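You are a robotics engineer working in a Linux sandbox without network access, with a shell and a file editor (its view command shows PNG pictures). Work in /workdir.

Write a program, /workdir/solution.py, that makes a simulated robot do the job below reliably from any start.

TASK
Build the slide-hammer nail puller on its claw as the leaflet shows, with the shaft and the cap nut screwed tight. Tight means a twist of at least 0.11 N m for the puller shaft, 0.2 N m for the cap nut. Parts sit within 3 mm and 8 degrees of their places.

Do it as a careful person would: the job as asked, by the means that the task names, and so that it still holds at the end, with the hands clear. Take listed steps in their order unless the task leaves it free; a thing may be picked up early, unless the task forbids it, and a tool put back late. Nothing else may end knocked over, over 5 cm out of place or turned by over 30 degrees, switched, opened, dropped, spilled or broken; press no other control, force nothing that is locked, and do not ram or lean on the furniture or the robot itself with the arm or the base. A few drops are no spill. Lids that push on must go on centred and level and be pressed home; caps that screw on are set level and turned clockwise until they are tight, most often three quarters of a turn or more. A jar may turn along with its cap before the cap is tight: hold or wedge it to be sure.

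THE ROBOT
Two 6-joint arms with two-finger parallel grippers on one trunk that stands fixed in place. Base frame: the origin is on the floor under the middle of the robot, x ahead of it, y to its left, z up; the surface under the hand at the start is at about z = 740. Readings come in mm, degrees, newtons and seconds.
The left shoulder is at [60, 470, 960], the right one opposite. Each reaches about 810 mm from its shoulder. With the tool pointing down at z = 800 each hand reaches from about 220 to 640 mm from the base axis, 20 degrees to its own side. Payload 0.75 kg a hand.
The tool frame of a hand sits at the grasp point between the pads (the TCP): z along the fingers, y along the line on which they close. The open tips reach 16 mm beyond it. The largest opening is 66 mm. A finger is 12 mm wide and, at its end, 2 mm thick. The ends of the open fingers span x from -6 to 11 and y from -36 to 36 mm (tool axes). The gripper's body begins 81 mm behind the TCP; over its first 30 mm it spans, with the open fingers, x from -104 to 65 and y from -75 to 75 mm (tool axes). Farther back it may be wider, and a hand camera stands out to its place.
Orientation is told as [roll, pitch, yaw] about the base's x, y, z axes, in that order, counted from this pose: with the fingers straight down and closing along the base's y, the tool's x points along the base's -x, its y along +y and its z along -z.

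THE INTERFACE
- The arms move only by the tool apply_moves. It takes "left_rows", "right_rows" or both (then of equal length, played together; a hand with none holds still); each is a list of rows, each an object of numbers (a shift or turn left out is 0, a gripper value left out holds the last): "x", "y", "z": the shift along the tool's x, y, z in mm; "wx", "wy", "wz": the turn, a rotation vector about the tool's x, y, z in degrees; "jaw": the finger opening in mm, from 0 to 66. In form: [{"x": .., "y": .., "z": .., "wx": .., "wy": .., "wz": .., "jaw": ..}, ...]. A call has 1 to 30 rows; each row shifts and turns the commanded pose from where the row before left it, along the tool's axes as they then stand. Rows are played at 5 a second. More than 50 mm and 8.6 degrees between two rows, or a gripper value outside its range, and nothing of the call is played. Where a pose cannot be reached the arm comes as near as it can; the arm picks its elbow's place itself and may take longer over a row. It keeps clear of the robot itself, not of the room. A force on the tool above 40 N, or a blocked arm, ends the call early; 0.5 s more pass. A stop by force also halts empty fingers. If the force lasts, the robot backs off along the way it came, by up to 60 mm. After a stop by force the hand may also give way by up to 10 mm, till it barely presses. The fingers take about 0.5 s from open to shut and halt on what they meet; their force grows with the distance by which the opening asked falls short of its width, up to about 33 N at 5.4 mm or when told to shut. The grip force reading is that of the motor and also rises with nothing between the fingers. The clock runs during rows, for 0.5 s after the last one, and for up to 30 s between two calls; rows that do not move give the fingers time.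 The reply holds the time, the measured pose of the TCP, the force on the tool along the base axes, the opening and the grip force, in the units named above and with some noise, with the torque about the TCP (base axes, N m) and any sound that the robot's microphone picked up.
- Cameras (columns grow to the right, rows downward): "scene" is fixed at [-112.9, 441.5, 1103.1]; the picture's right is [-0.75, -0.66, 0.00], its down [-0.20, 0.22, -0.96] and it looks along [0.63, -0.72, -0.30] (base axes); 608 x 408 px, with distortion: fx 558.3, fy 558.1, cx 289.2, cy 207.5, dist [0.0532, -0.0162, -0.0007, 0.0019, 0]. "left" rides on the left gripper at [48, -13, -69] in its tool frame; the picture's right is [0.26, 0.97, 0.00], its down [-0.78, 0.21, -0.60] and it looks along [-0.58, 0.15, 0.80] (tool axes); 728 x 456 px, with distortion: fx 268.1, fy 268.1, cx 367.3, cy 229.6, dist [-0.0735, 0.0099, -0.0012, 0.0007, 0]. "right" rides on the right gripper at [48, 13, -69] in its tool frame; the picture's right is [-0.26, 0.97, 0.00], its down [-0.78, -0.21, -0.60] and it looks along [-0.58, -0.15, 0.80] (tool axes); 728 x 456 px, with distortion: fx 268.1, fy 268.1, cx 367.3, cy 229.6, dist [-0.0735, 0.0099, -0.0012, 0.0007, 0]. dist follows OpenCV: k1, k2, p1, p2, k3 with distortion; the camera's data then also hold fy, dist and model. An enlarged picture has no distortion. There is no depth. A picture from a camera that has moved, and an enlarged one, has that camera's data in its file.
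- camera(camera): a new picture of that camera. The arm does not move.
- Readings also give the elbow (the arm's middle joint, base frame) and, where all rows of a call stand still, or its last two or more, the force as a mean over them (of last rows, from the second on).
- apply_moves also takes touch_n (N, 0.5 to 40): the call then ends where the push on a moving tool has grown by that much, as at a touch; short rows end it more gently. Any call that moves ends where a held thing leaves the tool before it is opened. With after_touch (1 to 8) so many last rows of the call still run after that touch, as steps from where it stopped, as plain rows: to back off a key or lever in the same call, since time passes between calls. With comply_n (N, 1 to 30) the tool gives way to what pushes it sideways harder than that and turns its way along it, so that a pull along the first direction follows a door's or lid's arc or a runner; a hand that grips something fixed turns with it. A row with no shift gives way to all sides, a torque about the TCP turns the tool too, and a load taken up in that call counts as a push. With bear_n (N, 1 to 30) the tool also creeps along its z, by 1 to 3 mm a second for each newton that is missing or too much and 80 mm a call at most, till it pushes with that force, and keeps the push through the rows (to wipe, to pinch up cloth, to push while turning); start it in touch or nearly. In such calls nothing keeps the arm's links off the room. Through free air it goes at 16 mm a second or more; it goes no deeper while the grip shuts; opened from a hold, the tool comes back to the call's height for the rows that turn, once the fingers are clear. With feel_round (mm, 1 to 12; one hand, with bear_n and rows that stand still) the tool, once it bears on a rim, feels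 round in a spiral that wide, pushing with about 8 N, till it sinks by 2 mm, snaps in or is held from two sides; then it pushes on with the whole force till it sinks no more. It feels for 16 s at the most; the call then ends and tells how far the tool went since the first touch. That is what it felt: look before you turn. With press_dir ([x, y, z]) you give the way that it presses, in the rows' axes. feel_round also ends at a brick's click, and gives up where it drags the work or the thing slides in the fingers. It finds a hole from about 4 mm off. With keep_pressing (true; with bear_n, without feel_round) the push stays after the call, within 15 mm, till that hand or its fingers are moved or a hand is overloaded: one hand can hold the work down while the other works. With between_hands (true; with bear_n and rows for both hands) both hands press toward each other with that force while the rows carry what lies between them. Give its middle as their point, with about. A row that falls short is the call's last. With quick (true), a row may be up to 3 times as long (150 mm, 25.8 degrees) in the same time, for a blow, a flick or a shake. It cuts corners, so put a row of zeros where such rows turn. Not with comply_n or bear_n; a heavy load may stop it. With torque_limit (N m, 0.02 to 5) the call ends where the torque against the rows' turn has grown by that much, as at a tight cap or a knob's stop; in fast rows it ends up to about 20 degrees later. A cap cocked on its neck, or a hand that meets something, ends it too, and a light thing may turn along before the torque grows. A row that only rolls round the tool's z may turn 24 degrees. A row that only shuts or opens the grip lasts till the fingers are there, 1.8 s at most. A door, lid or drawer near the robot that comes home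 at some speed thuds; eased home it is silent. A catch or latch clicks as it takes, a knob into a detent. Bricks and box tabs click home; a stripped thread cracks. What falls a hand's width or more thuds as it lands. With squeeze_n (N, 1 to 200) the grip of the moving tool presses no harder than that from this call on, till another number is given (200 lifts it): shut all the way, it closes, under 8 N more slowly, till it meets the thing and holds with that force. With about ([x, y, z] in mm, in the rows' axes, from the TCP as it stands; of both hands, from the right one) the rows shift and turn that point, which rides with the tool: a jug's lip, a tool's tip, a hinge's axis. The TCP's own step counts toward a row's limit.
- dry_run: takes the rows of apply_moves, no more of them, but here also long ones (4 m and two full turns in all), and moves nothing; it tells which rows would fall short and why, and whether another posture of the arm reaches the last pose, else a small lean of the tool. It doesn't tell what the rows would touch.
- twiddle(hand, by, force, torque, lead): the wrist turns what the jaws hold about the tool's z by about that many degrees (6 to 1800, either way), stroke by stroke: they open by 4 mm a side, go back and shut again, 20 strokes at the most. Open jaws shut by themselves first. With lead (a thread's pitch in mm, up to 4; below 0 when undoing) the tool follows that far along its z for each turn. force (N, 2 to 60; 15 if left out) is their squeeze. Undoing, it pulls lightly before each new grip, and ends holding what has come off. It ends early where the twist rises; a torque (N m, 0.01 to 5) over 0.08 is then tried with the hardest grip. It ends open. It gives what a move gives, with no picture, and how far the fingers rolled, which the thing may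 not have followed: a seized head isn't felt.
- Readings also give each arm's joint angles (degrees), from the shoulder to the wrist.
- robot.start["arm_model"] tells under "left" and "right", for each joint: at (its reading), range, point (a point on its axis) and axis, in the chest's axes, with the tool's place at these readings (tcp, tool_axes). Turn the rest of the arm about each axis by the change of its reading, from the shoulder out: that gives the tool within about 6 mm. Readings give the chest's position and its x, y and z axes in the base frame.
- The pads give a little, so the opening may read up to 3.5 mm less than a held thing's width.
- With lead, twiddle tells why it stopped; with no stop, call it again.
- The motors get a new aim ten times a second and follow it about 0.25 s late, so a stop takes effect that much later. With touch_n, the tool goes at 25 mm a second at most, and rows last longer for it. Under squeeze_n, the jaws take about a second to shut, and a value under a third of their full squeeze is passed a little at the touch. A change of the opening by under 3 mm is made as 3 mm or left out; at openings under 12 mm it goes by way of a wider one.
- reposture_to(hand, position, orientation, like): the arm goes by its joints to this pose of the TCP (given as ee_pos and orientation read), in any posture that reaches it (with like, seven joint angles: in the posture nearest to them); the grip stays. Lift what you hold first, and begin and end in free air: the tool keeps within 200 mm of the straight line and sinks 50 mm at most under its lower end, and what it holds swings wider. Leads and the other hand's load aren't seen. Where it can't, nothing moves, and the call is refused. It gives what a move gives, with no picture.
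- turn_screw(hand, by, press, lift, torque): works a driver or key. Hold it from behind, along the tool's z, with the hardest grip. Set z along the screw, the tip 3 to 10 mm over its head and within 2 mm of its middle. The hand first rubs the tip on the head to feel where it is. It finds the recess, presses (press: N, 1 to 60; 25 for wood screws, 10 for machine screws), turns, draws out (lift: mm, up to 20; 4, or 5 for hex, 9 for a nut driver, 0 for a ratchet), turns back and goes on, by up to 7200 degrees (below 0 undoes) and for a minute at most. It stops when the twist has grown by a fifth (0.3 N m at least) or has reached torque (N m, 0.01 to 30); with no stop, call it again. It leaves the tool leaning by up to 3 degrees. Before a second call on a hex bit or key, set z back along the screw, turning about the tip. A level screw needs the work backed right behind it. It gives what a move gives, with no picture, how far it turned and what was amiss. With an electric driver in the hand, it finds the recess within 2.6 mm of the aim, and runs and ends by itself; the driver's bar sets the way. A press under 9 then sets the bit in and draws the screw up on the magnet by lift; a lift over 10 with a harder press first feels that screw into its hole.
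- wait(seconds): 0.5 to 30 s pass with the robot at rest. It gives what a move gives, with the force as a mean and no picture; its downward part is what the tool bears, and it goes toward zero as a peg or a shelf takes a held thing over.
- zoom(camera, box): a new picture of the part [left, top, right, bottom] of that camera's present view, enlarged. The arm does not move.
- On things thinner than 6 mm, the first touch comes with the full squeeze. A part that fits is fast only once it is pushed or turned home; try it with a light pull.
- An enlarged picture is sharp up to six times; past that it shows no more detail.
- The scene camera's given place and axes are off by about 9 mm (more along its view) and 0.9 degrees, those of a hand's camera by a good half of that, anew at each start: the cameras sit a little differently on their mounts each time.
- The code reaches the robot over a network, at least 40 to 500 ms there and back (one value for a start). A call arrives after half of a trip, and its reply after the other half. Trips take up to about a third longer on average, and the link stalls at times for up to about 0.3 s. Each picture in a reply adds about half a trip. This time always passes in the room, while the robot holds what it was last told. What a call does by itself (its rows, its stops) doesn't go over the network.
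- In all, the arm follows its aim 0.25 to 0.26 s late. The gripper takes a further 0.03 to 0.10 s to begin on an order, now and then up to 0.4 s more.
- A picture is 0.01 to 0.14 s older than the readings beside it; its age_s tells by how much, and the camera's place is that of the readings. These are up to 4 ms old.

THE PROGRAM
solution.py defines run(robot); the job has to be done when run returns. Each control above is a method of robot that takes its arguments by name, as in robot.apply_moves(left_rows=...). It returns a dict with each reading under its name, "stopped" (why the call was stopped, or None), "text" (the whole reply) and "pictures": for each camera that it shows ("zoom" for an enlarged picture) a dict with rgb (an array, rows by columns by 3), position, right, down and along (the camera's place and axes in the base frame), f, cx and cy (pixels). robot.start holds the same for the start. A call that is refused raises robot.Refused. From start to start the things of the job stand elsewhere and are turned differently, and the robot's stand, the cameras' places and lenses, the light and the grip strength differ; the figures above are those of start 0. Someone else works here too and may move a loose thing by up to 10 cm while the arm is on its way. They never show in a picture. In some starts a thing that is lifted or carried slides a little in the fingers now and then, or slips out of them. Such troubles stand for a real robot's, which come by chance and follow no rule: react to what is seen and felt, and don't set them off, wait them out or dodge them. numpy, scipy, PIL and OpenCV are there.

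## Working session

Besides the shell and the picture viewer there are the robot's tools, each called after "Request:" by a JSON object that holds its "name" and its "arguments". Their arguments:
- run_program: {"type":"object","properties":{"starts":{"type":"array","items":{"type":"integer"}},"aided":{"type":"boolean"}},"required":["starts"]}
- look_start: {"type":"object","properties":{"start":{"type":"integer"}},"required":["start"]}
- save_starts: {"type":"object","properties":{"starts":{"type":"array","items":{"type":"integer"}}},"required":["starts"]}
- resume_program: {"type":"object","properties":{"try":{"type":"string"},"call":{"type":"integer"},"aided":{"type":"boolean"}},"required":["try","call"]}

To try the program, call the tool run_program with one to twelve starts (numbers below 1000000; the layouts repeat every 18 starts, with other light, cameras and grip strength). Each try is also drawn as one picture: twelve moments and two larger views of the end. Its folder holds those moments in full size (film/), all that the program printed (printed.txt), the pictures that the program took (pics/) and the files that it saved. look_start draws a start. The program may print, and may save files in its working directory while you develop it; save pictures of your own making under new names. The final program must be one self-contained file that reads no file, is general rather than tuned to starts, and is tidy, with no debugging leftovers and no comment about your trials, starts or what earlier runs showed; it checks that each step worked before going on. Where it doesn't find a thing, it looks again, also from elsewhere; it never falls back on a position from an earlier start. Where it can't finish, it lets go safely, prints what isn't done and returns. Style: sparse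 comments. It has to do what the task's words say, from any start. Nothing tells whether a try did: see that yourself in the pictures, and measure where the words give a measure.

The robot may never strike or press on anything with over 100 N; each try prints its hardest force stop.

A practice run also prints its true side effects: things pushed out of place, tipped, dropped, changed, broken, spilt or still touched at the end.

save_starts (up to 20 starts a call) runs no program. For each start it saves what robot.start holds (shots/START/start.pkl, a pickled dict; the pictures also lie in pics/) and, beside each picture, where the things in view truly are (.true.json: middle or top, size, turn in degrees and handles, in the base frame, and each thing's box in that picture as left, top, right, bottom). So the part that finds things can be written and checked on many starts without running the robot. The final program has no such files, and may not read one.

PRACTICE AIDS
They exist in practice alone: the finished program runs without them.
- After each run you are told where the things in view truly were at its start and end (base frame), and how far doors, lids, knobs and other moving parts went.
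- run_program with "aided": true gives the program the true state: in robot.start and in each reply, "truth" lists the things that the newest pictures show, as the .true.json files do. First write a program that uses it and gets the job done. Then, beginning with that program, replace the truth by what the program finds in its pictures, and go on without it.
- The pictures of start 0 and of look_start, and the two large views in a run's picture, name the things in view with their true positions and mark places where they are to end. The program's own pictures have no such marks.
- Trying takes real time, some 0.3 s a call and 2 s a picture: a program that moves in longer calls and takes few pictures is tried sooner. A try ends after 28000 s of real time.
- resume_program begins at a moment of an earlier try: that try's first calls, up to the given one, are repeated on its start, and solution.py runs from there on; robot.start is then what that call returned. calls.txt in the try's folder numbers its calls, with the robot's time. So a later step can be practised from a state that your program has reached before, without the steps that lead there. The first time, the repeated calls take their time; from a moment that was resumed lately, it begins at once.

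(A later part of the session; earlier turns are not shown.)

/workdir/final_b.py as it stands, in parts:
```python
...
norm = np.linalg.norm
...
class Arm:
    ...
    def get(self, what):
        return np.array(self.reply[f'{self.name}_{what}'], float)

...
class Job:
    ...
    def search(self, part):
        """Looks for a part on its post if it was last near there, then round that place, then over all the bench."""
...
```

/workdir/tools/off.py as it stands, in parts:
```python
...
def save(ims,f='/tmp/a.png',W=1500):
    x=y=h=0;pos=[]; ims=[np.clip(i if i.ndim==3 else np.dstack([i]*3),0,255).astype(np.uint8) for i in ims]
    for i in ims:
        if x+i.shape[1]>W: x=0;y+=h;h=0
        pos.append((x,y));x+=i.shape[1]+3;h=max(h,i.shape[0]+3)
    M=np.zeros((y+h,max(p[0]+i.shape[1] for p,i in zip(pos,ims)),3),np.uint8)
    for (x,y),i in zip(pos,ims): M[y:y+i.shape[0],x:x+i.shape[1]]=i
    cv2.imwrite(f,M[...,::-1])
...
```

```bash
cd /workdir && sed -n 330,372p solution.py; echo ...; sed -n '/^class Way/,/^# How to turn/p' solution.py; sed -n '/def reach_for/,/def screw/p' solution.py; cat p/dev.py
```

```text
    def release(self, jaw):
        self.unload()
        self.grip(jaw, squeeze_n=200)

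    def take(self, part, origin, axis, centred=False):
        """Notes how the part lies in the fingers."""
        p, R = self.pose()
        keep = [1, not centred, 1]
        spot, z = (origin - p) @ R * keep, unit(axis @ R * keep)
        x = unit(np.cross([0., 1, 0], z))
        self.load, part.origin, part.spot, part.hold = part, None, spot, np.array([x, np.cross(z, x), z])

    def held(self):
        p, R = self.pose()
        return p + R @ self.load.spot, R @ self.load.hold[2]

    def grip(self, jaw, **options):
        self.follow([self.goal], jaw, **options)
        return self.get('opening')

    def facing(self):
        return heading(np.cross(self.pose()[1][:, 1], UP))

    def slide(self, shift, **options):
        p, R = self.aimed()
        path = self.solve(p + np.linspace(0, 1, 2 + int(norm(shift) / 12))[1:, None] * shift, R, np.sign(self.goal[4]))
        if np.isfinite(path).any():
            self.follow(path[np.isfinite(path).all(1)], hold=0, **options)

    def hides(self, view, X, load=False):
        """Which of the points the fingers, and if asked the held part too, hide from a camera."""
        p, R = self.pose()
        sight = (X[:, None] + np.arange(0, 60, 1.5)[:, None] * unit(view.p - X)[:, None] - p) @ R
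        x, y, z = np.moveaxis(sight, 2, 0)
        low, high, thick = (np.interp(-z, -FINGER[:, 0], column) for column in FINGER.T[1:])
        y = abs(y) - self.get('opening') / 2
        hidden = (z < 17.5) & (x > low - 1.5) & (x < high + 1.5) & (y > -0.3) & (y < thick + 2)
        if load:
            own = (sight - self.load.spot) @ self.load.hold.T
            hidden |= self.load.distance(own[..., 2], norm(own[..., :2], axis=2)) < 1
        return hidden.any(1)


...
class Way:
    """A straight way, along an axis through base, for a spot that rides with the tool.

    The hand swings round the axis as it goes, which keeps its soft joints from sticking.
    """

    def __init__(self, arm, spot, hold, base, axis, marks, swings):
        self.arm, self.spot, self.hold, self.base, self.axis = arm, spot, hold, base, axis
        self.marks, self.swings = marks, np.array(swings, float)
        self.azimuth, self.bend, self.score, self.height, self.offset = 0., 1, -np.inf, marks[-1], np.zeros(3)

    def joints(self, height, azimuth=None):
        azimuth = self.azimuth + np.interp(height, self.marks, self.swings) if azimuth is None else azimuth
        R = frame(self.axis) @ rot(2, azimuth * DEG) @ self.hold
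        return self.arm.solve(self.base + self.offset + np.multiply.outer(height, self.axis) - R @ self.spot, R, self.bend)

    def plan(self, room, azimuths, jaw, spare, cost, margin=7):
        """Takes the azimuth, swing and wrist bend with the most room and the easiest posture."""
        heights = np.unique(np.r_[self.marks, np.arange(self.marks[0], self.marks[-1], 25)])
        best = self.azimuth, self.swings, self.bend
        for swings, self.bend in itertools.product((self.swings, -self.swings), (1, -1)):
            q = self.joints(heights, azimuths[:, None] + np.interp(heights, self.marks, swings))
            good = self.arm.usable(q).all(1) & (abs(np.diff(q, axis=1)).max((1, 2)) < 1)
            if good.any():
                gap, q = room.clearance(self.arm, q[good], jaw, spare, close=True).min(1), abs(q[good]) / DEG
                ease = np.minimum(q[..., 4].min(1), 30) / 4 + np.minimum(q[..., 2].min(1), 55) / 5 - q[..., 3].max(1) / 30
                score = np.where(gap > margin, np.minimum(gap, 18) + ease - cost(azimuths[good] + swings[-2]), -np.inf)
                if score.max() > self.score:
                    self.score, best = score.max(), (azimuths[good][score.argmax()], swings, self.bend)
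        (self.azimuth, self.swings, self.bend), self.jaw = best, jaw
        return self

    def reached(self):
        p, R = self.arm.pose()
        return p + R @ self.spot - self.base

    def miss(self):
        return self.reached() - self.height * self.axis

    def bearing(self):
        return self.azimuth + np.interp(self.height, self.marks, self.swings)

    def twist(self):
        """The torque about the axis that holds back a clockwise turn."""
        lever = (self.arm.pose()[0] - self.base) / 1000
        return (self.arm.get('wrist_torque') + np.cross(lever, self.arm.get('wrist_force'))) @ self.axis

    def go(self, height, step=4., steer=0.6, level=0., give=np.inf):
        """Moves in steps, steering out part of the miss sideways and lengthways. False if held up by more than give."""
        for h in np.linspace(self.height, height, int(abs(height - self.height) / step + 0.75) + 1)[1:]:
            path = self.joints(np.linspace(self.height, h, 2 + int(abs(h - self.height) / 10 + 0.7))[1:])
            if not np.isfinite(path).all():
                raise Trouble(f'the {self.arm.name} arm is out of reach')
            stopped = self.arm.follow(path, hold=0)
            lag = self.reached() @ self.axis - h
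            self.height = h + lag if stopped else h
            if stopped or lag > give:
                return False
            self.offset = self.offset - steer * (self.reached() - (h + lag) * self.axis) - level * lag * self.axis
        return True

    def begin(self, room, jaw=None):
        self.height = self.marks[-1]
        room.travel(self.arm, self.joints(self.height), jaw)

    def sidle(self, room, azimuth, jaw):
        """Brings the open fingers to the way's present height from the side."""
        self.offset = 12 * UP - 55 * rot(2, azimuth * DEG)[:, 0]
        room.travel(self.arm, self.joints(self.height, azimuth), jaw)
        self.arm.slide(-self.offset)
        self.offset = np.zeros(3)

    def stroke(self, room, jaw, spare, bent=14, through=None):
        """The longest run of azimuths, clockwise, that the hand can orbit at its present height."""
        azimuths = (heading(self.base - self.arm.shoulder) if through is None else through) + np.arange(130, -131, -5.)
        q = self.joints(np.full(len(azimuths), self.height), azimuths)
        good = self.arm.usable(q, bent)
        good[1:] &= abs(np.diff(q, axis=0)).max(1) < 0.7
        if good.any():
            good[good] = room.clearance(self.arm, q[good], jaw, spare, close=True) > 8
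        good[26] |= through is not None
        runs = ndimage.label(good)[0]
        run = runs[26] if through is not None else np.bincount(runs, good).argmax()
        azimuths = azimuths[good & (runs == run)]
        return azimuths[abs(azimuths - np.median(azimuths)) <= 70] if len(azimuths) else azimuths

    def rehearse(self, marks):
        """Orbits with open fingers. Gives, at each mark, the offset that keeps the hand on its circle and the arm's friction."""
        offsets, frictions = [], []
        for start, end in zip(marks, marks[1:]):
            self.orbit(start, end)
            offsets.append(self.offset - self.miss())
            frictions.append(self.twist())
            self.offset = self.offset - 0.5 * self.miss()
        return ndimage.uniform_filter1d(offsets, 3, 0), ndimage.median_filter(frictions, 3, mode='mirror')

    def orbit(self, start, end, sink=0.):
        t = np.linspace(0, 1, int(abs(end - start) / 8) + 2)[1:]
        path, self.height = self.joints(self.height - sink * t, start + (end - start) * t), self.height - sink
        if not np.isfinite(path).all() or self.arm.follow(path, hold=0):
            raise Trouble(f'the {self.arm.name} hand was stopped while turning')


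# ---------------------------------------------------------------- the job

SURVEY = [(260, 350, 1010, 60, 50, 60), (500, 310, 1000, 50, 40, -60), (500, 340, 1020, 100, 50, 60),
          (510, 140, 990, 30, 20, 0), (410, 30, 990, -30, 40, -60), (280, 60, 980, 30, -10, 0),
          (400, 80, 990, 10, 10, 0), (290, 20, 990, 10, 50, 60), (420, 300, 990, 0, 5, 0),
          (270, 300, 990, 0, -10, 0), (270, 310, 1030, 20, 40, -60)]
PAD, FINGERTIP = np.array([3.7, 0, 7]), np.array([2.5, 0, 16])
AROUND = np.arange(0., 360, 8)

# How to turn a part: where and how wide the fingers hold it, the tilts and least wrist bends to choose from,
    def reach_for(self, part, hold):
        """Puts the open fingers round the mounted part, in the posture that gives the best stroke."""
        jaw, options = self.opening(part), []
        for arm, tilt, bend, bent in itertools.product(self.arms, hold.tilts, (1, -1), hold.bents):
            way = Way(arm, hold.pad, tool(0, tilt), part.at(hold.along), self.shaft.axis, [0], [0])
            way.bend = bend
            spare = {**self.spare(), part: 99 if part is self.cap else 5, self.room.other(arm): 99}
            run = way.stroke(self.room, jaw, spare, bent)
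            if len(run) > 4:
                worth = min(np.ptp(run), hold.stroke) + bent - tilt / 8 - norm(part.origin - arm.shoulder) / 20
                if hold is BY_HEXAGON and np.ptp(run) < 55:  # a short stroke that failed next meets the flats elsewhere
                    worth -= 15 * np.cos(6 * (run[-1] - np.array(self.stroke_ends)) * DEG).sum()
                options.append((worth, way, run))
        if not options:
            raise Trouble(f'there is no room to turn the {part.name}')
        _, way, run = max(options, key=lambda option: option[0])
        self.room.travel(self.room.other(way.arm), HOME)
        way.sidle(self.room, run[len(run) // 3], jaw)
        way.orbit(run[len(run) // 3], run[0])
        return way, run[0], run[-1]

    def screw(self, part, hold, degrees):


import pickle, traceback, builtins
np.set_printoptions(precision=1, suppress=True, linewidth=220)
MOVES = []; SHOTS = []; JOB = []
def say(*words):
    with open('log.txt', 'a') as f: builtins.print(int(max(a.reply['time'] for a in JOB[0].arms)) if JOB else '', *[round(float(w), 2) if isinstance(w, float) else w for w in words], file=f)
def keep(name, x):
    with open(name + '.pkl', 'wb') as f: pickle.dump(x, f)
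def true_of(arm, names):
    return [(t['name'][:9], t['centre'], t.get('yaw'), t.get('tilt'), t.get('foot_top_z')) for t in arm.reply.get('truth', []) if t['name'] in names and (t['name'] not in ('brass ferrule', 'leather grip') or norm(np.array(t['centre']) - arm.pose()[0]) < 70)]
def note(tag, arm, part):
    say(tag, part.name, arm.name, 'F', arm.get('wrist_force'), 'T', arm.reply[arm.name + '_wrist_torque'], 'o', arm.get('opening'), arm.reply.get('heard', ''), true_of(arm, [part.name]))
def shot(tag, arm, part, views, origin, axis, share, extra=None):
    if 'truth' in arm.robot.start: arm.reply = arm.robot.wait(seconds=0.5)
    guess = arm.held() if arm.load else (part.origin, part.axis)
    say(tag, len(SHOTS), part.name, 'share', share, 'moved', None if guess[0] is None else origin - guess[0], 'lean', (axis - guess[1]) / DEG, *(['post', extra[3], extra[1] - extra[4]] if extra else []))
    d = dict(tag=tag, part=JOB[0].parts.index(part), arm=arm.name, pose=arm.pose(), opening=arm.get('opening'), guess=guess, fit=(origin, axis, share), extra=extra, truth=arm.reply.get('truth'),
             views=[dict(png=cv2.imencode('.png', v.rgb)[1], focal=v.focal, centre=v.centre, dist=v.dist, p=v.p, R=v.R, arm=v.arm.name, free=cv2.imencode('.png', v.free)[1]) for v in views])
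    keep(f'shot{len(SHOTS):02d}', d); SHOTS.append(1)
print = lambda *w: say('PRINT', *w)
def hook(arm): pass
CALLS = [0]
class Counted:
    def __init__(self, robot): self.inner, self.start, self.Refused = robot, robot.start, robot.Refused
    def __getattr__(self, name):
        def call(**kw):
            r = getattr(self.inner, name)(**kw); CALLS[0] += 1
            return r
        return call
class Saver(pickle.Pickler):
    def persistent_id(self, o): return 'robot' if isinstance(o, Counted) else o.__name__ if isinstance(o, type) and o in (Job, Arm, Room, Part, Way, View) else None
def checkpoint(job, tag):
    import io, zlib, copyreg
    f = io.BytesIO(); field, job.room.field = job.room.field, None
    old = [(a.reply, a.lens.rgb) for a in job.arms]
    for a in job.arms: a.reply = {k: v for k, v in a.reply.items() if k not in ('pictures', 'truth', 'text')}; a.lens.rgb = None
    Saver(f, 4).dump(job); job.room.field = field
    for a, o in zip(job.arms, old): a.reply, a.lens.rgb = o
    open(f'state{CALLS[0]}.z', 'wb').write(zlib.compress(f.getvalue())); say('STATE', CALLS[0], tag)
def restore(robot, text):
    import io, zlib, base64
    u = pickle.Unpickler(io.BytesIO(zlib.decompress(base64.b64decode(text)))); u.persistent_load = lambda k: robot if k == 'robot' else globals()[k]
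    return u.load()
_persist = Job.persist
def persist(self, step, part):
    if step != self.set_out: checkpoint(self, part.name)
    return _persist(self, step, part)
Job.persist = persist
STATE = None
def rest_of(job):
    for part in job.parts[len(job.built):]:
        job.persist(job.add_ring if part.bore else job.add_screwed, part)
        part.origin, part.axis = job.post(part).at(job.seat(part)), job.post(part).axis
        job.built.append(part)
    job.push_home()
    job.finish()
def after(job): pass
def run(robot):
    robot = Counted(robot)
    JOB.append(restore(robot, STATE) if STATE else Job(robot))
    try: (rest_of if STATE else Job.run)(JOB[0]); after(JOB[0])
    except Exception: say(traceback.format_exc())
    if 'truth' in robot.start:
        names = {p.name for p in JOB[0].parts}
        T = robot.camera(camera='scene')['truth']; S = robot.start['truth']
        say('FINAL', [(t['name'][:4], *[int(c) for c in t['centre']], t.get('tilt')) for t in sorted(T, key=lambda t: t['centre'][2]) if t['name'] in names], 'claw', [t['centre'] for t in S + T if t['name'].endswith('claw')])
    say('END')
```

```bash
cd /workdir && sed -n '/def start_thread/,/def reach_for/p' solution.py; sed -n 615,690p runs/042_start223/calls.txt | awk '{printf "%s %s %s | ", $1,$2,$4} NR%6==0{print ""}'; echo; head -3 runs/042_start223/calls.txt; grep -n "shaft" runs/034_start115/log.txt | grep -E "stroke|threaded|started" | tail -4 | cut -c1-250; grep FINAL runs/034_start115/log.txt | cut -c1-100
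```

```text
    def start_thread(self, way, part):
        """Turns the held part back as far as the arm can go, then clockwise into its thread, and lets go."""
        self.room.travel(self.room.other(way.arm), HOME)
        post, now = self.post(part), way.bearing()
        run = way.stroke(self.room, way.jaw, self.spare(), through=now)
        way.orbit(now, run[0])
        way.orbit(run[0], run[-1], 0.5)
        part.origin, part.axis = post.at(self.seat(part) + part.thread - (run[0] - run[-1]) / 360 * PITCH), post.axis
        way.arm.release(way.jaw)
        way.orbit(run[-1], now, -2)
        self.let_go(way.arm, part)

    def reach_for(self, part, hold):
615 926.8 apply_moves | 616 933.1 apply_moves | 617 934.3 apply_moves | 618 935.2 apply_moves | 619 936.2 apply_moves | 620 940.3 apply_moves | 
621 940.3 zoom | 622 940.4 zoom | 623 942.0 apply_moves | 624 943.0 apply_moves | 625 944.1 apply_moves | 626 945.1 apply_moves | 
627 946.1 apply_moves | 628 947.0 apply_moves | 629 948.0 apply_moves | 630 949.0 apply_moves | 631 950.0 apply_moves | 632 951.1 apply_moves | 
633 952.7 apply_moves | 634 952.8 zoom | 635 959.3 apply_moves | 636 959.4 zoom | 637 960.5 apply_moves | 638 961.5 apply_moves | 
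639 962.4 apply_moves | 640 963.6 apply_moves | 641 964.6 apply_moves | 642 965.6 apply_moves | 643 967.2 apply_moves | 644 969.0 apply_moves | 
645 975.7 apply_moves | 646 979.9 apply_moves | 647 981.0 apply_moves | 648 982.1 apply_moves | 649 983.1 apply_moves | 650 983.1 zoom | 
651 983.2 zoom | 652 984.8 apply_moves | 653 985.7 apply_moves | 654 986.7 apply_moves | 655 987.7 apply_moves | 656 988.6 apply_moves | 
657 992.6 apply_moves | 658 995.0 apply_moves | 659 999.0 apply_moves | 660 1000.2 apply_moves | 661 1002.5 apply_moves | 662 1003.5 apply_moves | 
663 1005.1 apply_moves | 664 1007.5 apply_moves | 665 1009.2 apply_moves | 666 1011.0 apply_moves | 667 1012.0 apply_moves | 668 1012.9 apply_moves | 
669 1014.0 apply_moves | 670 1015.0 apply_moves | 671 1016.1 apply_moves | 672 1017.0 apply_moves | 673 1018.2 apply_moves | 674 1019.2 apply_moves | 
675 1020.1 apply_moves | 676 1021.1 apply_moves | 677 1025.3 apply_moves | 678 1026.9 apply_moves | 679 1027.8 apply_moves | 680 1028.8 apply_moves | 
681 1029.8 apply_moves | 682 1030.8 apply_moves | 683 1031.9 apply_moves | 684 1033.0 apply_moves | 685 1034.0 apply_moves | 686 1034.9 apply_moves | 
687 1036.1 apply_moves | 688 1037.1 apply_moves | 689 1038.3 apply_moves | 690 1042.5 apply_moves | 
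1 3.4 s apply_moves
2 5.6 s apply_moves
3 8.4 s apply_moves
93:576 stroke [4, 0, -3, 5, 3, 11] [ 0.3 -1.  -0.5] [-1.7  0.  -1.4] puller shaft right F [-2.  -4.5  0. ] T [0.15, -0.03, 0.13] o 11.2  [('puller sh', [450.0, -100.0, 886.0], 70.0, 0, [770.0, 1001.0])]
94:594 stroke [1, 11, 8, 14, 14, 16] [ 0.2 -0.3  0.9] [ 1.1 -1.  -0.5] puller shaft right F [-2.  -5.7  0.4] T [0.08, -0.05, 0.19] o 11.2  [('puller sh', [450.0, -100.0, 886.0], 34.0, 0, [770.0, 1001.0])]
95:604 stroke [13] [ 0.2  0.3 -0.1] [-0.4 -1.7  0. ] puller shaft right F [ 5.9  3.8 -2.8] T [0.01, -0.1, 0.15] o 11.2  [('puller sh', [450.0, -101.0, 886.0], 33.0, 0, [770.0, 1001.0])]
104:658 stroke [-7, -10, 12, 20, 23, 49] [ 1.4 -0.4  0.3] [-0.2  0.5  0.3] puller shaft right F [ 7.6  3.6 -3.8] T [0.08, -0.05, 0.57] o 17.1  [('puller sh', [450.0, -100.0, 886.0], 24.0, 0, [770.0, 1001.0])]
1908 FINAL [('anvi', 450, -95, 796, 0), ('rubb', 450, -96, 806, 0), ('slid', 449, -96, 840, 0), ('pu
```

```bash
cd /workdir
cat > probe.py <<'E'
import numpy as np
from scipy.spatial.transform import Rotation
def run(robot):
    r = robot.start
    hand = min(('left', 'right'), key=lambda h: np.linalg.norm(np.array(r[h + '_ee_pos']) - [450, -99, 1001]))
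    pad = np.array([3.7, 0, 11])
    def pose(r):
        return np.array(r[hand + '_ee_pos']), Rotation.from_euler('xyz', r[hand + '_orientation'], degrees=True).as_matrix() @ np.diag([-1., 1, -1])
    def show(r):
        p, R = pose(r)
        t = (np.array(r[hand + '_wrist_torque']) + np.cross(-R @ pad / 1000, r[hand + '_wrist_force']))[2]
        T = {x['name']: x.get('yaw') for x in r.get('truth', [])}
        return f"{t:.2f}/{T.get('cap nut')}/{T.get('puller shaft')}"
    up = pose(r)[1][2]
    def go(step, n, **kw):
        out = []
        for _ in range(n):
            w = up * step
            r = robot.apply_moves(**{hand + '_rows': [dict(wx=w[0], wy=w[1], wz=w[2], **kw)]}, about=pad.tolist())
            out.append(show(r))
        return ' '.join(out)
    def jaw(j):
        return robot.apply_moves(**{hand + '_rows': [dict(jaw=j), {}]})[hand + '_opening']
    print(hand, r[hand + '_opening'], show(robot.wait(seconds=0.5)))
    print('open', jaw(40))
    print('free cw', go(-5, 10))
    print('free ccw', go(5, 10))
    print('shut', jaw(0))
    print('held cw', go(-5, 10))
    print('open', jaw(40), 'shut', jaw(0))
    print('held ccw', go(5, 10))
    print('open', jaw(40))
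E
cp probe.py solution.py
```

```text
(no output)
```

Request:
{"name": "resume_program", "arguments": {"try": "042_start223", "call": 873, "aided": true}}

```text
start 223: the program ran to its end; ended at 1315 s after 46 calls; force stops 0; side effects: none; picture: runs/043_start223/film.png
truly, at the start (base frame, mm): anvil ring middle [591.0, -147.0, 744.0], turned -132.0 degrees; rubber buffer middle [399.0, 92.0, 745.0], turned -106.0 degrees; sliding weight middle [538.0, -254.0, 769.0], turned 14.0 degrees; stop collar middle [528.0, 67.0, 746.0], turned 148.0 degrees; brass ferrule middle [461.0, 16.0, 744.0], turned -32.0 degrees; leather grip middle [578.0, -70.0, 749.0], turned -46.0 degrees; white spacer middle [349.0, -183.0, 744.0], turned -6.0 degrees; leather grip middle [582.0, 13.0, 749.0], turned 0.0 degrees; brass ferrule middle [388.0, 5.0, 744.0], turned -179.0 degrees; puller shaft middle [286.0, -111.0, 760.0], turned 180.0 degrees; cap nut middle [470.0, -230.0, 750.0], turned -62.0 degrees; tote end middle [410.0, -427.0, 827.0], turned -90.0 degrees; tote end middle [410.0, -469.0, 827.0], turned -90.0 degrees; puller claw middle [450.0, -81.0, 765.0], turned -90.0 degrees; cross divider middle [410.0, -511.0, 770.0], turned -90.0 degrees; wax middle [315.0, 225.0, 749.0], turned -78.0 degrees
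truly, at the end (base frame, mm): anvil ring middle [450.0, -99.0, 797.0], turned -97.0 degrees; rubber buffer middle [450.0, -98.0, 806.0], turned -81.0 degrees; sliding weight middle [450.0, -99.0, 840.0], turned 93.0 degrees; stop collar middle [450.0, -99.0, 921.0], turned 163.0 degrees; brass ferrule middle [450.0, -99.0, 986.0], turned 62.0 degrees; leather grip middle [450.0, -99.0, 973.0], turned 29.0 degrees; white spacer middle [450.0, -99.0, 959.0], turned -85.0 degrees; leather grip middle [450.0, -99.0, 946.0], turned 48.0 degrees; brass ferrule middle [450.0, -99.0, 932.0], turned -122.0 degrees; puller shaft middle [450.0, -98.0, 886.0], turned 65.0 degrees; cap nut middle [450.0, -99.0, 1001.0], turned 160.0 degrees; puller claw middle [450.0, -79.0, 765.0], turned -89.0 degrees; blue card box inner wall middle [272.0, 430.0, 741.0], turned to 0.0 degrees (shut 90.0, open 0.0); blue card box wall top middle [299.0, 430.0, 741.0], turned to -0.0 degrees (shut 90.0, open 0.0); blue card box front wall middle [326.0, 430.0, 741.0], turned to -0.0 degrees (shut 90.0, open 0.0); nail puller leaflet middle [747.0, -95.0, 873.0], turned -91.0 degrees
truly, parts that move: blue card box inner wall turns from 90 (shut) to 0 (open) degrees: 0 at the start, 0 to 0 on the way, 0 at the end; blue card box wall top turns from 90 (shut) to 0 (open) degrees: -0 at the start, -0 to -0 on the way, -0 at the end; blue card box front wall turns from 90 (shut) to 0 (open) degrees: -0 at the start, -0 to -0 on the way, -0 at the end; blue card box right front ear turns from 90 (shut) to 0 (open) degrees: -0 at the start, -0 to -0 on the way, -0 at the end; blue card box right back ear turns from 90 (shut) to 0 (open) degrees: 0 at the start, 0 to 0 on the way, 0 at the end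; blue card box right side turns from 90 (shut) to 0 (open) degrees: 0 at the start, 0 to 0 on the way, 0 at the end; blue card box right lid wing turns from 90 (shut) to 0 (open) degrees: 0 at the start, 0 to 0 on the way, 0 at the end; blue card box back wall turns from 90 (shut) to 0 (open) degrees: -0 at the start, -0 to -0 on the way, -0 at the end
right 27.1 -0.11/138.0/25.0
open 39.9
free cw 0.12/138.0/25.0 0.11/138.0/25.0 0.08/138.0/25.0 0.08/138.0/25.0 0.08/138.0/25.0 0.07/138.0/25.0 0.09/138.0/25.0 0.04/138.0/25.0 0.08/138.0/25.0 0.04/138.0/25.0
free ccw -0.02/138.0/25.0 -0.07/138.0/25.0 -0.09/138.0/25.0 -0.02/138.0/25.0 -0.08/138.0/25.0 -0.04/138.0/25.0 -0.07/138.0/25.0 -0.07/138.0/25.0 -0.07/138.0/25.0 -0.10/138.0/25.0
shut 27.1
held cw 0.32/134.0/23.0 0.37/129.0/23.0 0.47/124.0/23.0 0.47/122.0/23.0 0.31/122.0/23.0 0.22/122.0/23.0 0.23/122.0/23.0 0.42/122.0/23.0 0.46/120.0/23.0 0.41/118.0/23.0
open 39.6 shut 27.1
held ccw -0.10/120.0/25.0 -0.25/121.0/25.0 -0.23/125.0/30.0 -0.27/130.0/35.0 -0.22/135.0/39.0 -0.15/140.0/44.0 -0.15/145.0/49.0 -0.05/150.0/55.0 -0.12/155.0/59.0 -0.17/160.0/65.0
open 40.3
```

```bash
cd /workdir && cp final_b.py solution.py && python - <<'E'
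import glob,re
import numpy as np
for f in sorted(glob.glob('runs/02[5-9]*/log.txt')+glob.glob('runs/03*/log.txt')):
    L=open(f).read().split('\n')
    cap=[l for l in L if ' stroke [' in l and "cap nut" in l]
    if len(cap)<8: continue
    out=[]
    for l in cap:
        t=np.array([0,0]+eval(re.search(r'stroke (\[[^\]]*\])',l).group(1)))
        out.append(f"{np.convolve(t,np.ones(3)/3).max():.0f}"+('' if len(t)>=12 else f"({len(t)-2}:{t.max()})"))
    print(f[5:-8],' '.join(out))
E
python - <<'E'
import glob,re
for f in sorted(glob.glob('/workdir/runs/04[012]*/calls.txt')):
    L=[l.split() for l in open(f)]
    t=[float(l[1]) for l in L]; d=[0]+[b-a for a,b in zip(t,t[1:])]
    # strokes of the cap: runs of short calls between long ones, from the end
    runs=[];n=0
    for x,l in zip(d,L):
        if l[3]!='apply_moves' or x>2.4: runs.append(n); n=0
        else: n+=1
    print(f.split('/')[-2],[r-2 for r in runs[-34:] if r>2][-22:])
E
```

```text
025_start19 5 7 6 5 6 6 6 6 6 7 5 7 5 7 5 28 14(1:43)
025_start20 4 4 6 4 4 5 4 4 5 6 7 6 5 6 5 33 31(9:37) 32(9:36)
025_start22 4 4 4 6 6 6 8 4 4 4 8 6 5 5 5 26 21 21
025_start23 6 4 5 5 4 6 5 5 4 6 6 4 4 6 18 21(9:36) 26(8:39)
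025_start28 4 6 6 6 5 6 5 6 4 5 5 4 5 3 6 26 22(9:24) 19
025_start29 5 4 4 3 3 5 6 5 4 5 3 2 5 4 6 30(9:42)
025_start31 3 5 5 4 5 4 3 5 4 3 4 5 4 5 5 28(8:36)
025_start35 4 5 6 6 5 3 5 4 6 4 6 5 3 3 8 25 25(9:38) 26(8:38)
027_start21 3 2 4 4 3 4 2 2 2 2 3 2 4 6 4 25 23(6:42) 10(4:29) 12(4:32) 10(4:26) 11(4:31) 11(4:31) 10(3:27) 9(4:25) 10(3:22) 9(3:26) 9(4:28) 14(3:24) 9(4:28) 10(3:24) 9(2:23) 17(4:28) 25(4:28) 27(4:31)
027_start27 6 5 4 6 5 8 6 5 9 5 6 6 7 6 28 15(4:24) 21(4:23) 19(4:23)
027_start32 5 3 8 3 4 6 7 7 5 4 4 5 6 6 16 29(6:40) 16(4:28)
027_start34 5 5 5 3 5 5 6 4 6 5 6 5 6 4 18 26(4:28) 12(2:19) 9(2:15) 4(2:13) 9(2:15) 11(2:16) 11(2:18) 11(2:17) 8(2:12) 9(2:16) 6(2:10) 6(2:10) 10(2:18) 7(2:13) 6(2:10) 11(2:18) 8(2:14) 6(2:12) 5(2:9) 7(2:14) 9(2:19) 10(2:21) 7(2:13) 9(2:20) 11(2:30) 11(2:30) 8(2:23) 11(2:30) 8(2:14) 9(2:18) 10(2:22) 12(2:32) 10(2:27) 9(2:26) 9(2:25) 7(2:19) 7(2:20) 5(2:13) 7(2:17) 7(2:21) 9(2:27) 9(2:24) 10(2:25) 10(2:25) 9(2:24) 9(2:22) 7(2:16) 8(2:18) 8(2:22) 8(2:17) 8(2:20) 4(2:13) 8(2:19) 7(2:19) 6(2:19) 7(2:19) 6(2:19) 5(2:15) 6(2:12) 5(2:16) 7(2:18) 8(2:24) 7(2:20) 8(2:19) 6(2:15) 5(2:11) 5(2:16) 6(2:17) 5(2:15) 7(2:14) 5(2:13) 5(2:14) 5(2:13) 5(2:16) 4(2:9) 7(2:18) 6(2:17) 5(2:15) 4(2:11) 5(2:13) 6(2:12) 3(2:9) 4(2:12) 4(2:13) 4(2:12) 2(2:3) 2(2:6) 4(2:11) 2(2:7) 3(2:10) 3(2:8) 5(2:14) 3(2:10) 4(2:11) 3(2:8) 3(2:10) 5(2:15) 4(2:13) 4(2:11) 3(2:8) 4(2:13) 3(2:7) 2(2:3) 5(2:14) 6(2:17) 11(2:19) 1(2:2) 6(2:15) 3(2:10) 3(2:10) 4(2:11) 1(2:3) 22(3:27) 2(2:5) 9(2:21) 19(3:20) 5(2:10) 8(2:16) 3(2:8) 2(2:6) 3(2:10) 2(2:5) 4(2:13) 2(2:6) 3(2:10) 3(2:9) 3(2:8) 1(2:3) 6(2:17) 2(2:7) 2(2:6) 3(2:8) 4(2:11) 4(2:11) 0(1:0) 24(3:26) 25(3:27) 17(3:21)
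027_start36 5 5 4 4 4 5 5 4 5 4 4 5 5 4 3 29 32 31
027_start38 6 6 6 5 4 5 6 6 6 6 6 6 5 5 6 28 18(3:26) 12(4:26) 12(3:24) 12(3:23) 13(3:26) 20(4:29)
027_start42 4 2 3 3 4 3 4 3 2 4 4 6 6 4 11 25(6:31) 23(4:32) 19(4:34)
027_start44 4 2 1 3 4 5 5 1 5 3 4 2 4 2 5 26 15(4:33) 17(4:32) 16(4:34)
027_start48 4 3 4 5 3 6 4 4 3 4 4 4 3 5 4 26 19(5:20) 21(5:25)
028_start100 5 4 4 5 6 5 4 5 5 7 5 7 6 7 5 28 20(4:30) 21(4:28)
028_start101 3 3 3 4 6 3 5 4 6 2 2 6 4 3 4 21(8:27) 10(2:15) 9(2:21) 10(2:15) 11(4:15) 8(2:16)
028_start102 5 5 5 6 5 5 4 7 7 5 3 7 6 8 4 13(7:18) 18(3:39) 16(3:27)
028_start103 5 6 3 5 4 6 5 5 7 4 4 5 5 4 5 29 7(2:13) 6(2:15) 10(3:23) 9(3:18)
028_start104 3 2 1 5 3 2 5 2 3 5 3 3 3 2 13 27(4:32) 26(4:31) 13(2:24)
028_start105 4(1:11) 5(8:11) 2(1:6) 4(8:13) 5(5:9) 2(1:7) 6(8:12) 1(1:2) 6(8:7) 2(1:6) 5(8:7) 3(1:9) 6(8:11) 2(1:5) 7(8:10) 3(1:8) 6(8:8) 3(1:9) 7(8:9) 2(1:7) 3(8:6) 4(2:10) 6(8:7) 7(8:8) 6(8:9) 3(8:3) 3(1:10) 4(8:7) 7(8:10) 3(1:10) 4(8:10) 4(1:11) 19(8:22) 7(1:20) 15(2:32)
028_start106 3(5:4) 7 4 4 6 6 6 5 5 5 3 6 5 6 3 17(6:25) 5(1:14) 5(1:14) 4(1:11) 4(1:13) 4(1:11) 4(1:12) 5(1:14) 5(1:14) 4(1:13) 4(1:11) 3(1:10) 4(1:11) 4(1:13) 4(1:11) 5(1:14) 4(1:13) 5(1:14) 9(2:16) 9(1:28)
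028_start107 4 3 4 3 5 2 2 2 2 2 3 2 3 3 1 15(9:19) 16(3:30) 13(3:34)
028_start108 4 5 3 2 2 4 4 3 5 3 5 5 5 4 3 17(9:27) 6(2:19) 12(2:24)
028_start109 3 3 4 2 2 2 3 2 1 3 2 3 3 3 3 15(9:21) 16(3:25) 2(2:4) 16(3:24)
034_start111 7 7 5 5 6 7 7 4 6 6 7 5 6 7 5 37(9:50)
034_start113 4 5 4 5 5 6 5 3 4 3 5 4 3 3 3 31 32 26(5:28)
034_start114 4 3 7 6 5 5 7 6 5 6 5 6 5 6 6 35 33 27(7:36)
034_start115 8 8 7 8 7 10 7 7 8 7 8 7 10 7 19 24(2:41)
034_start116 7 8 5 4 6 8 7 7 6 8 9 5 5 5 6 29 29 27
034_start123 3(8:7) 3(8:5) 5(8:8) 2(8:5) 4(8:7) 5(8:7) 4(8:6) 2(8:5) 6(8:7) 4(8:5) 5(8:6) 5(8:9) 4(8:6) 5(8:8) 5(8:7) 4(8:6) 6(8:8) 5(8:9) 2(8:5) 5(8:10) 27(8:41) 30(4:34) 27(6:39)
040_start200 [6, 2, 3, 10, 10, 10, 10, 10, 10, 10, 10, 10, 10, 10, 10, 10, 10, 10, 10, 7]
040_start201 [2, 10, 10, 10, 10, 10, 10, 10, 10, 10, 10, 10, 10, 10, 10, 10, 10, 11, 18]
040_start202 [13, 10, 10, 10, 10, 10, 10, 10, 10, 10, 10, 10, 10, 10, 10, 10, 10, 12, 16]
040_start203 [7, 1, 3, 15, 10, 10, 10, 10, 10, 10, 10, 10, 10, 10, 10, 10, 10, 10, 10, 10, 4, 11]
040_start204 [6, 1, 3, 2, 10, 10, 10, 10, 10, 10, 10, 10, 10, 10, 10, 10, 10, 10, 10, 10, 10, 14]
040_start205 [10, 10, 10, 10, 10, 10, 10, 10, 10, 10, 10, 10, 10, 10, 10, 10, 5, 11]
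040_start206 [1, 2, 3, 13, 10, 10, 10, 10, 10, 10, 10, 10, 10, 10, 10, 10, 10, 10, 10, 10, 5]
040_start207 [1, 3, 2, 10, 10, 10, 10, 10, 10, 10, 10, 10, 10, 10, 10, 10, 10, 10, 10, 10, 7, 10]
040_start208 [2, 10, 10, 10, 10, 10, 10, 10, 10, 10, 10, 10, 10, 10, 10, 10, 10, 5, 19]
040_start209 [6, 2, 3, 2, 10, 10, 10, 10, 10, 10, 10, 10, 10, 10, 10, 10, 10, 10, 10, 10, 6]
041_start206 [1, 3, 2, 10, 10, 10, 10, 10, 10, 10, 10, 10, 10, 10, 10, 10, 10, 10, 10, 10, 9, 8]
041_start210 [13, 10, 10, 10, 10, 10, 10, 10, 10, 10, 10, 10, 10, 10, 10, 10, 10, 16]
041_start211 [10, 10, 10, 10, 10, 10, 10, 10, 10, 10, 10, 10, 10, 10, 10, 10, 10, 10, 14]
041_start212 [6, 1, 3, 2, 10, 10, 10, 10, 10, 10, 10, 10, 10, 10, 10, 10, 10, 10, 10, 10, 11]
041_start213 [8, 8, 8, 8, 8, 8, 8, 8, 8, 8, 8, 8, 8, 8, 8, 8, 8, 8, 8, 8, 8, 15]
041_start214 [6, 1, 3, 3, 11, 10, 10, 10, 10, 10, 10, 10, 10, 10, 10, 10, 10, 10, 10, 10, 11]
041_start215 [10, 10, 10, 10, 10, 10, 10, 10, 10, 10, 10, 10, 10, 10, 10, 10, 6, 17]
041_start216 [10, 10, 10, 10, 10, 10, 10, 10, 10, 10, 10, 10, 10, 10, 10, 10, 7, 6, 16]
041_start217 [6, 1, 3, 10, 10, 10, 10, 10, 10, 10, 10, 10, 10, 10, 10, 10, 10, 10, 10, 11]
041_start224 [10, 10, 10, 10, 10, 10, 10, 10, 10, 10, 10, 10, 10, 5, 10, 17]
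042_start218 [6, 1, 3, 10, 10, 10, 10, 10, 10, 10, 10, 10, 10, 10, 10, 10, 10, 10, 10, 6]
042_start219 [10, 10, 10, 10, 10, 10, 10, 10, 10, 10, 10, 10, 10, 10, 10, 10, 10, 12]
042_start220 [10, 10, 10, 10, 10, 10, 10, 10, 10, 10, 10, 10, 10, 10, 10, 10, 8, 11, 12]
042_start221 [10, 10, 10, 10, 10, 10, 10, 10, 10, 10, 10, 10, 10, 10, 10, 10, 10, 7, 16]
042_start222 [6, 1, 3, 2, 10, 10, 10, 10, 10, 10, 10, 10, 10, 10, 10, 10, 10, 10, 10, 10, 11]
042_start223 [9, 6, 1, 3, 15, 10, 10, 10, 10, 10, 10, 10, 10, 10, 10, 10, 10, 10, 10, 10, 6, 7]
042_start225 [10, 10, 10, 10, 10, 10, 10, 10, 10, 10, 10, 10, 10, 10, 10, 10, 10, 13]
042_start226 [2, 10, 10, 10, 10, 10, 10, 10, 10, 10, 10, 10, 10, 10, 10, 10, 10, 6, 19]
042_start227 [6, 2, 3, 2, 10, 10, 10, 10, 10, 10, 10, 10, 10, 10, 10, 10, 10, 10, 10, 10, 7]
042_start228 [6, 1, 3, 10, 10, 10, 10, 10, 10, 10, 10, 10, 10, 10, 10, 10, 10, 10, 10, 11]
```

```bash
cd /workdir && cmp solution.py runs/042_start219/solution.py && echo "solution.py = the tried file"; grep -n -E "open\(|truth|pickle|#dbg" solution.py; ls runs/042_start219/film | tail -4; python - <<'E'
from PIL import Image
import glob
im=Image.open('runs/042_start219/film.png').convert('RGB'); print(im.size)
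im.crop((0,600,640,1000)).resize((1280,800),Image.LANCZOS).save('/tmp/e219.png')
E
```

```text
solution.py = the tried file
08_942s.png
09_1171s.png
10_1369s.png
11_1541s.png
(1280, 1000)
```

View /tmp/e219.png

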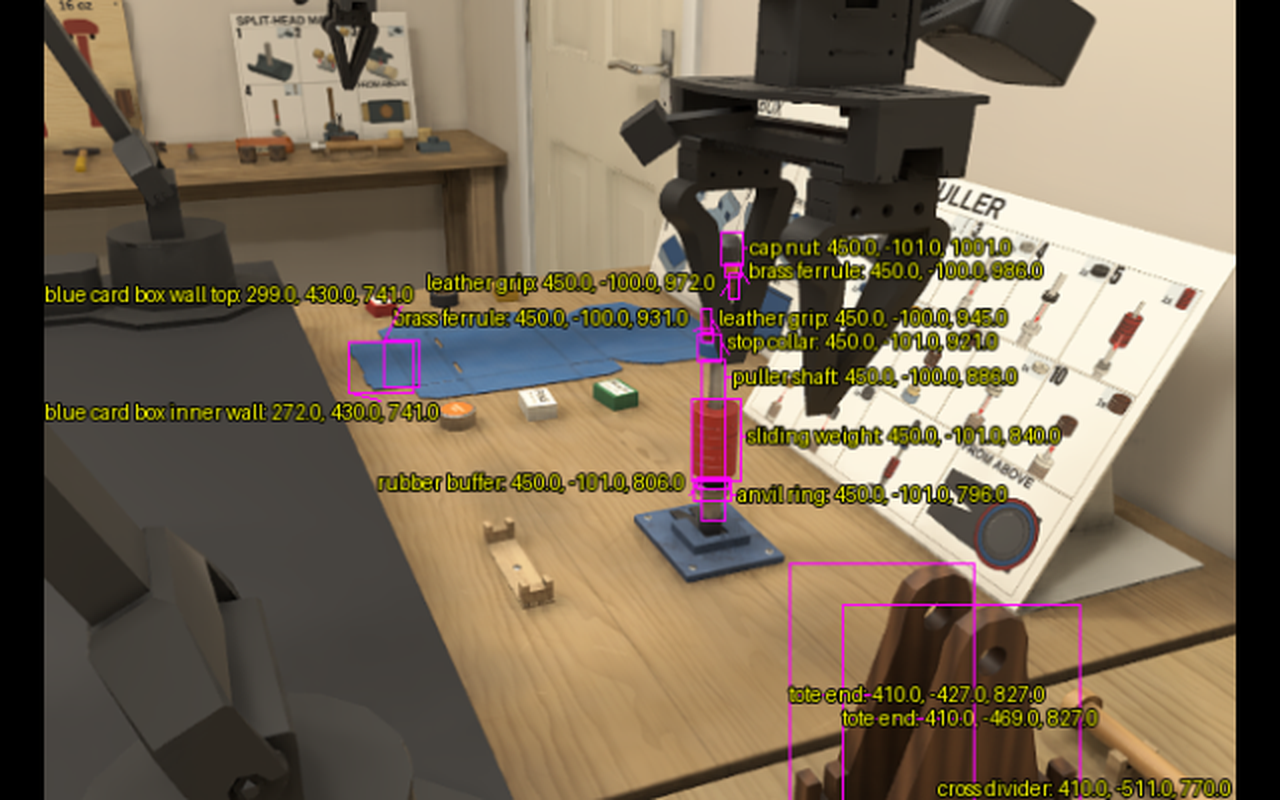

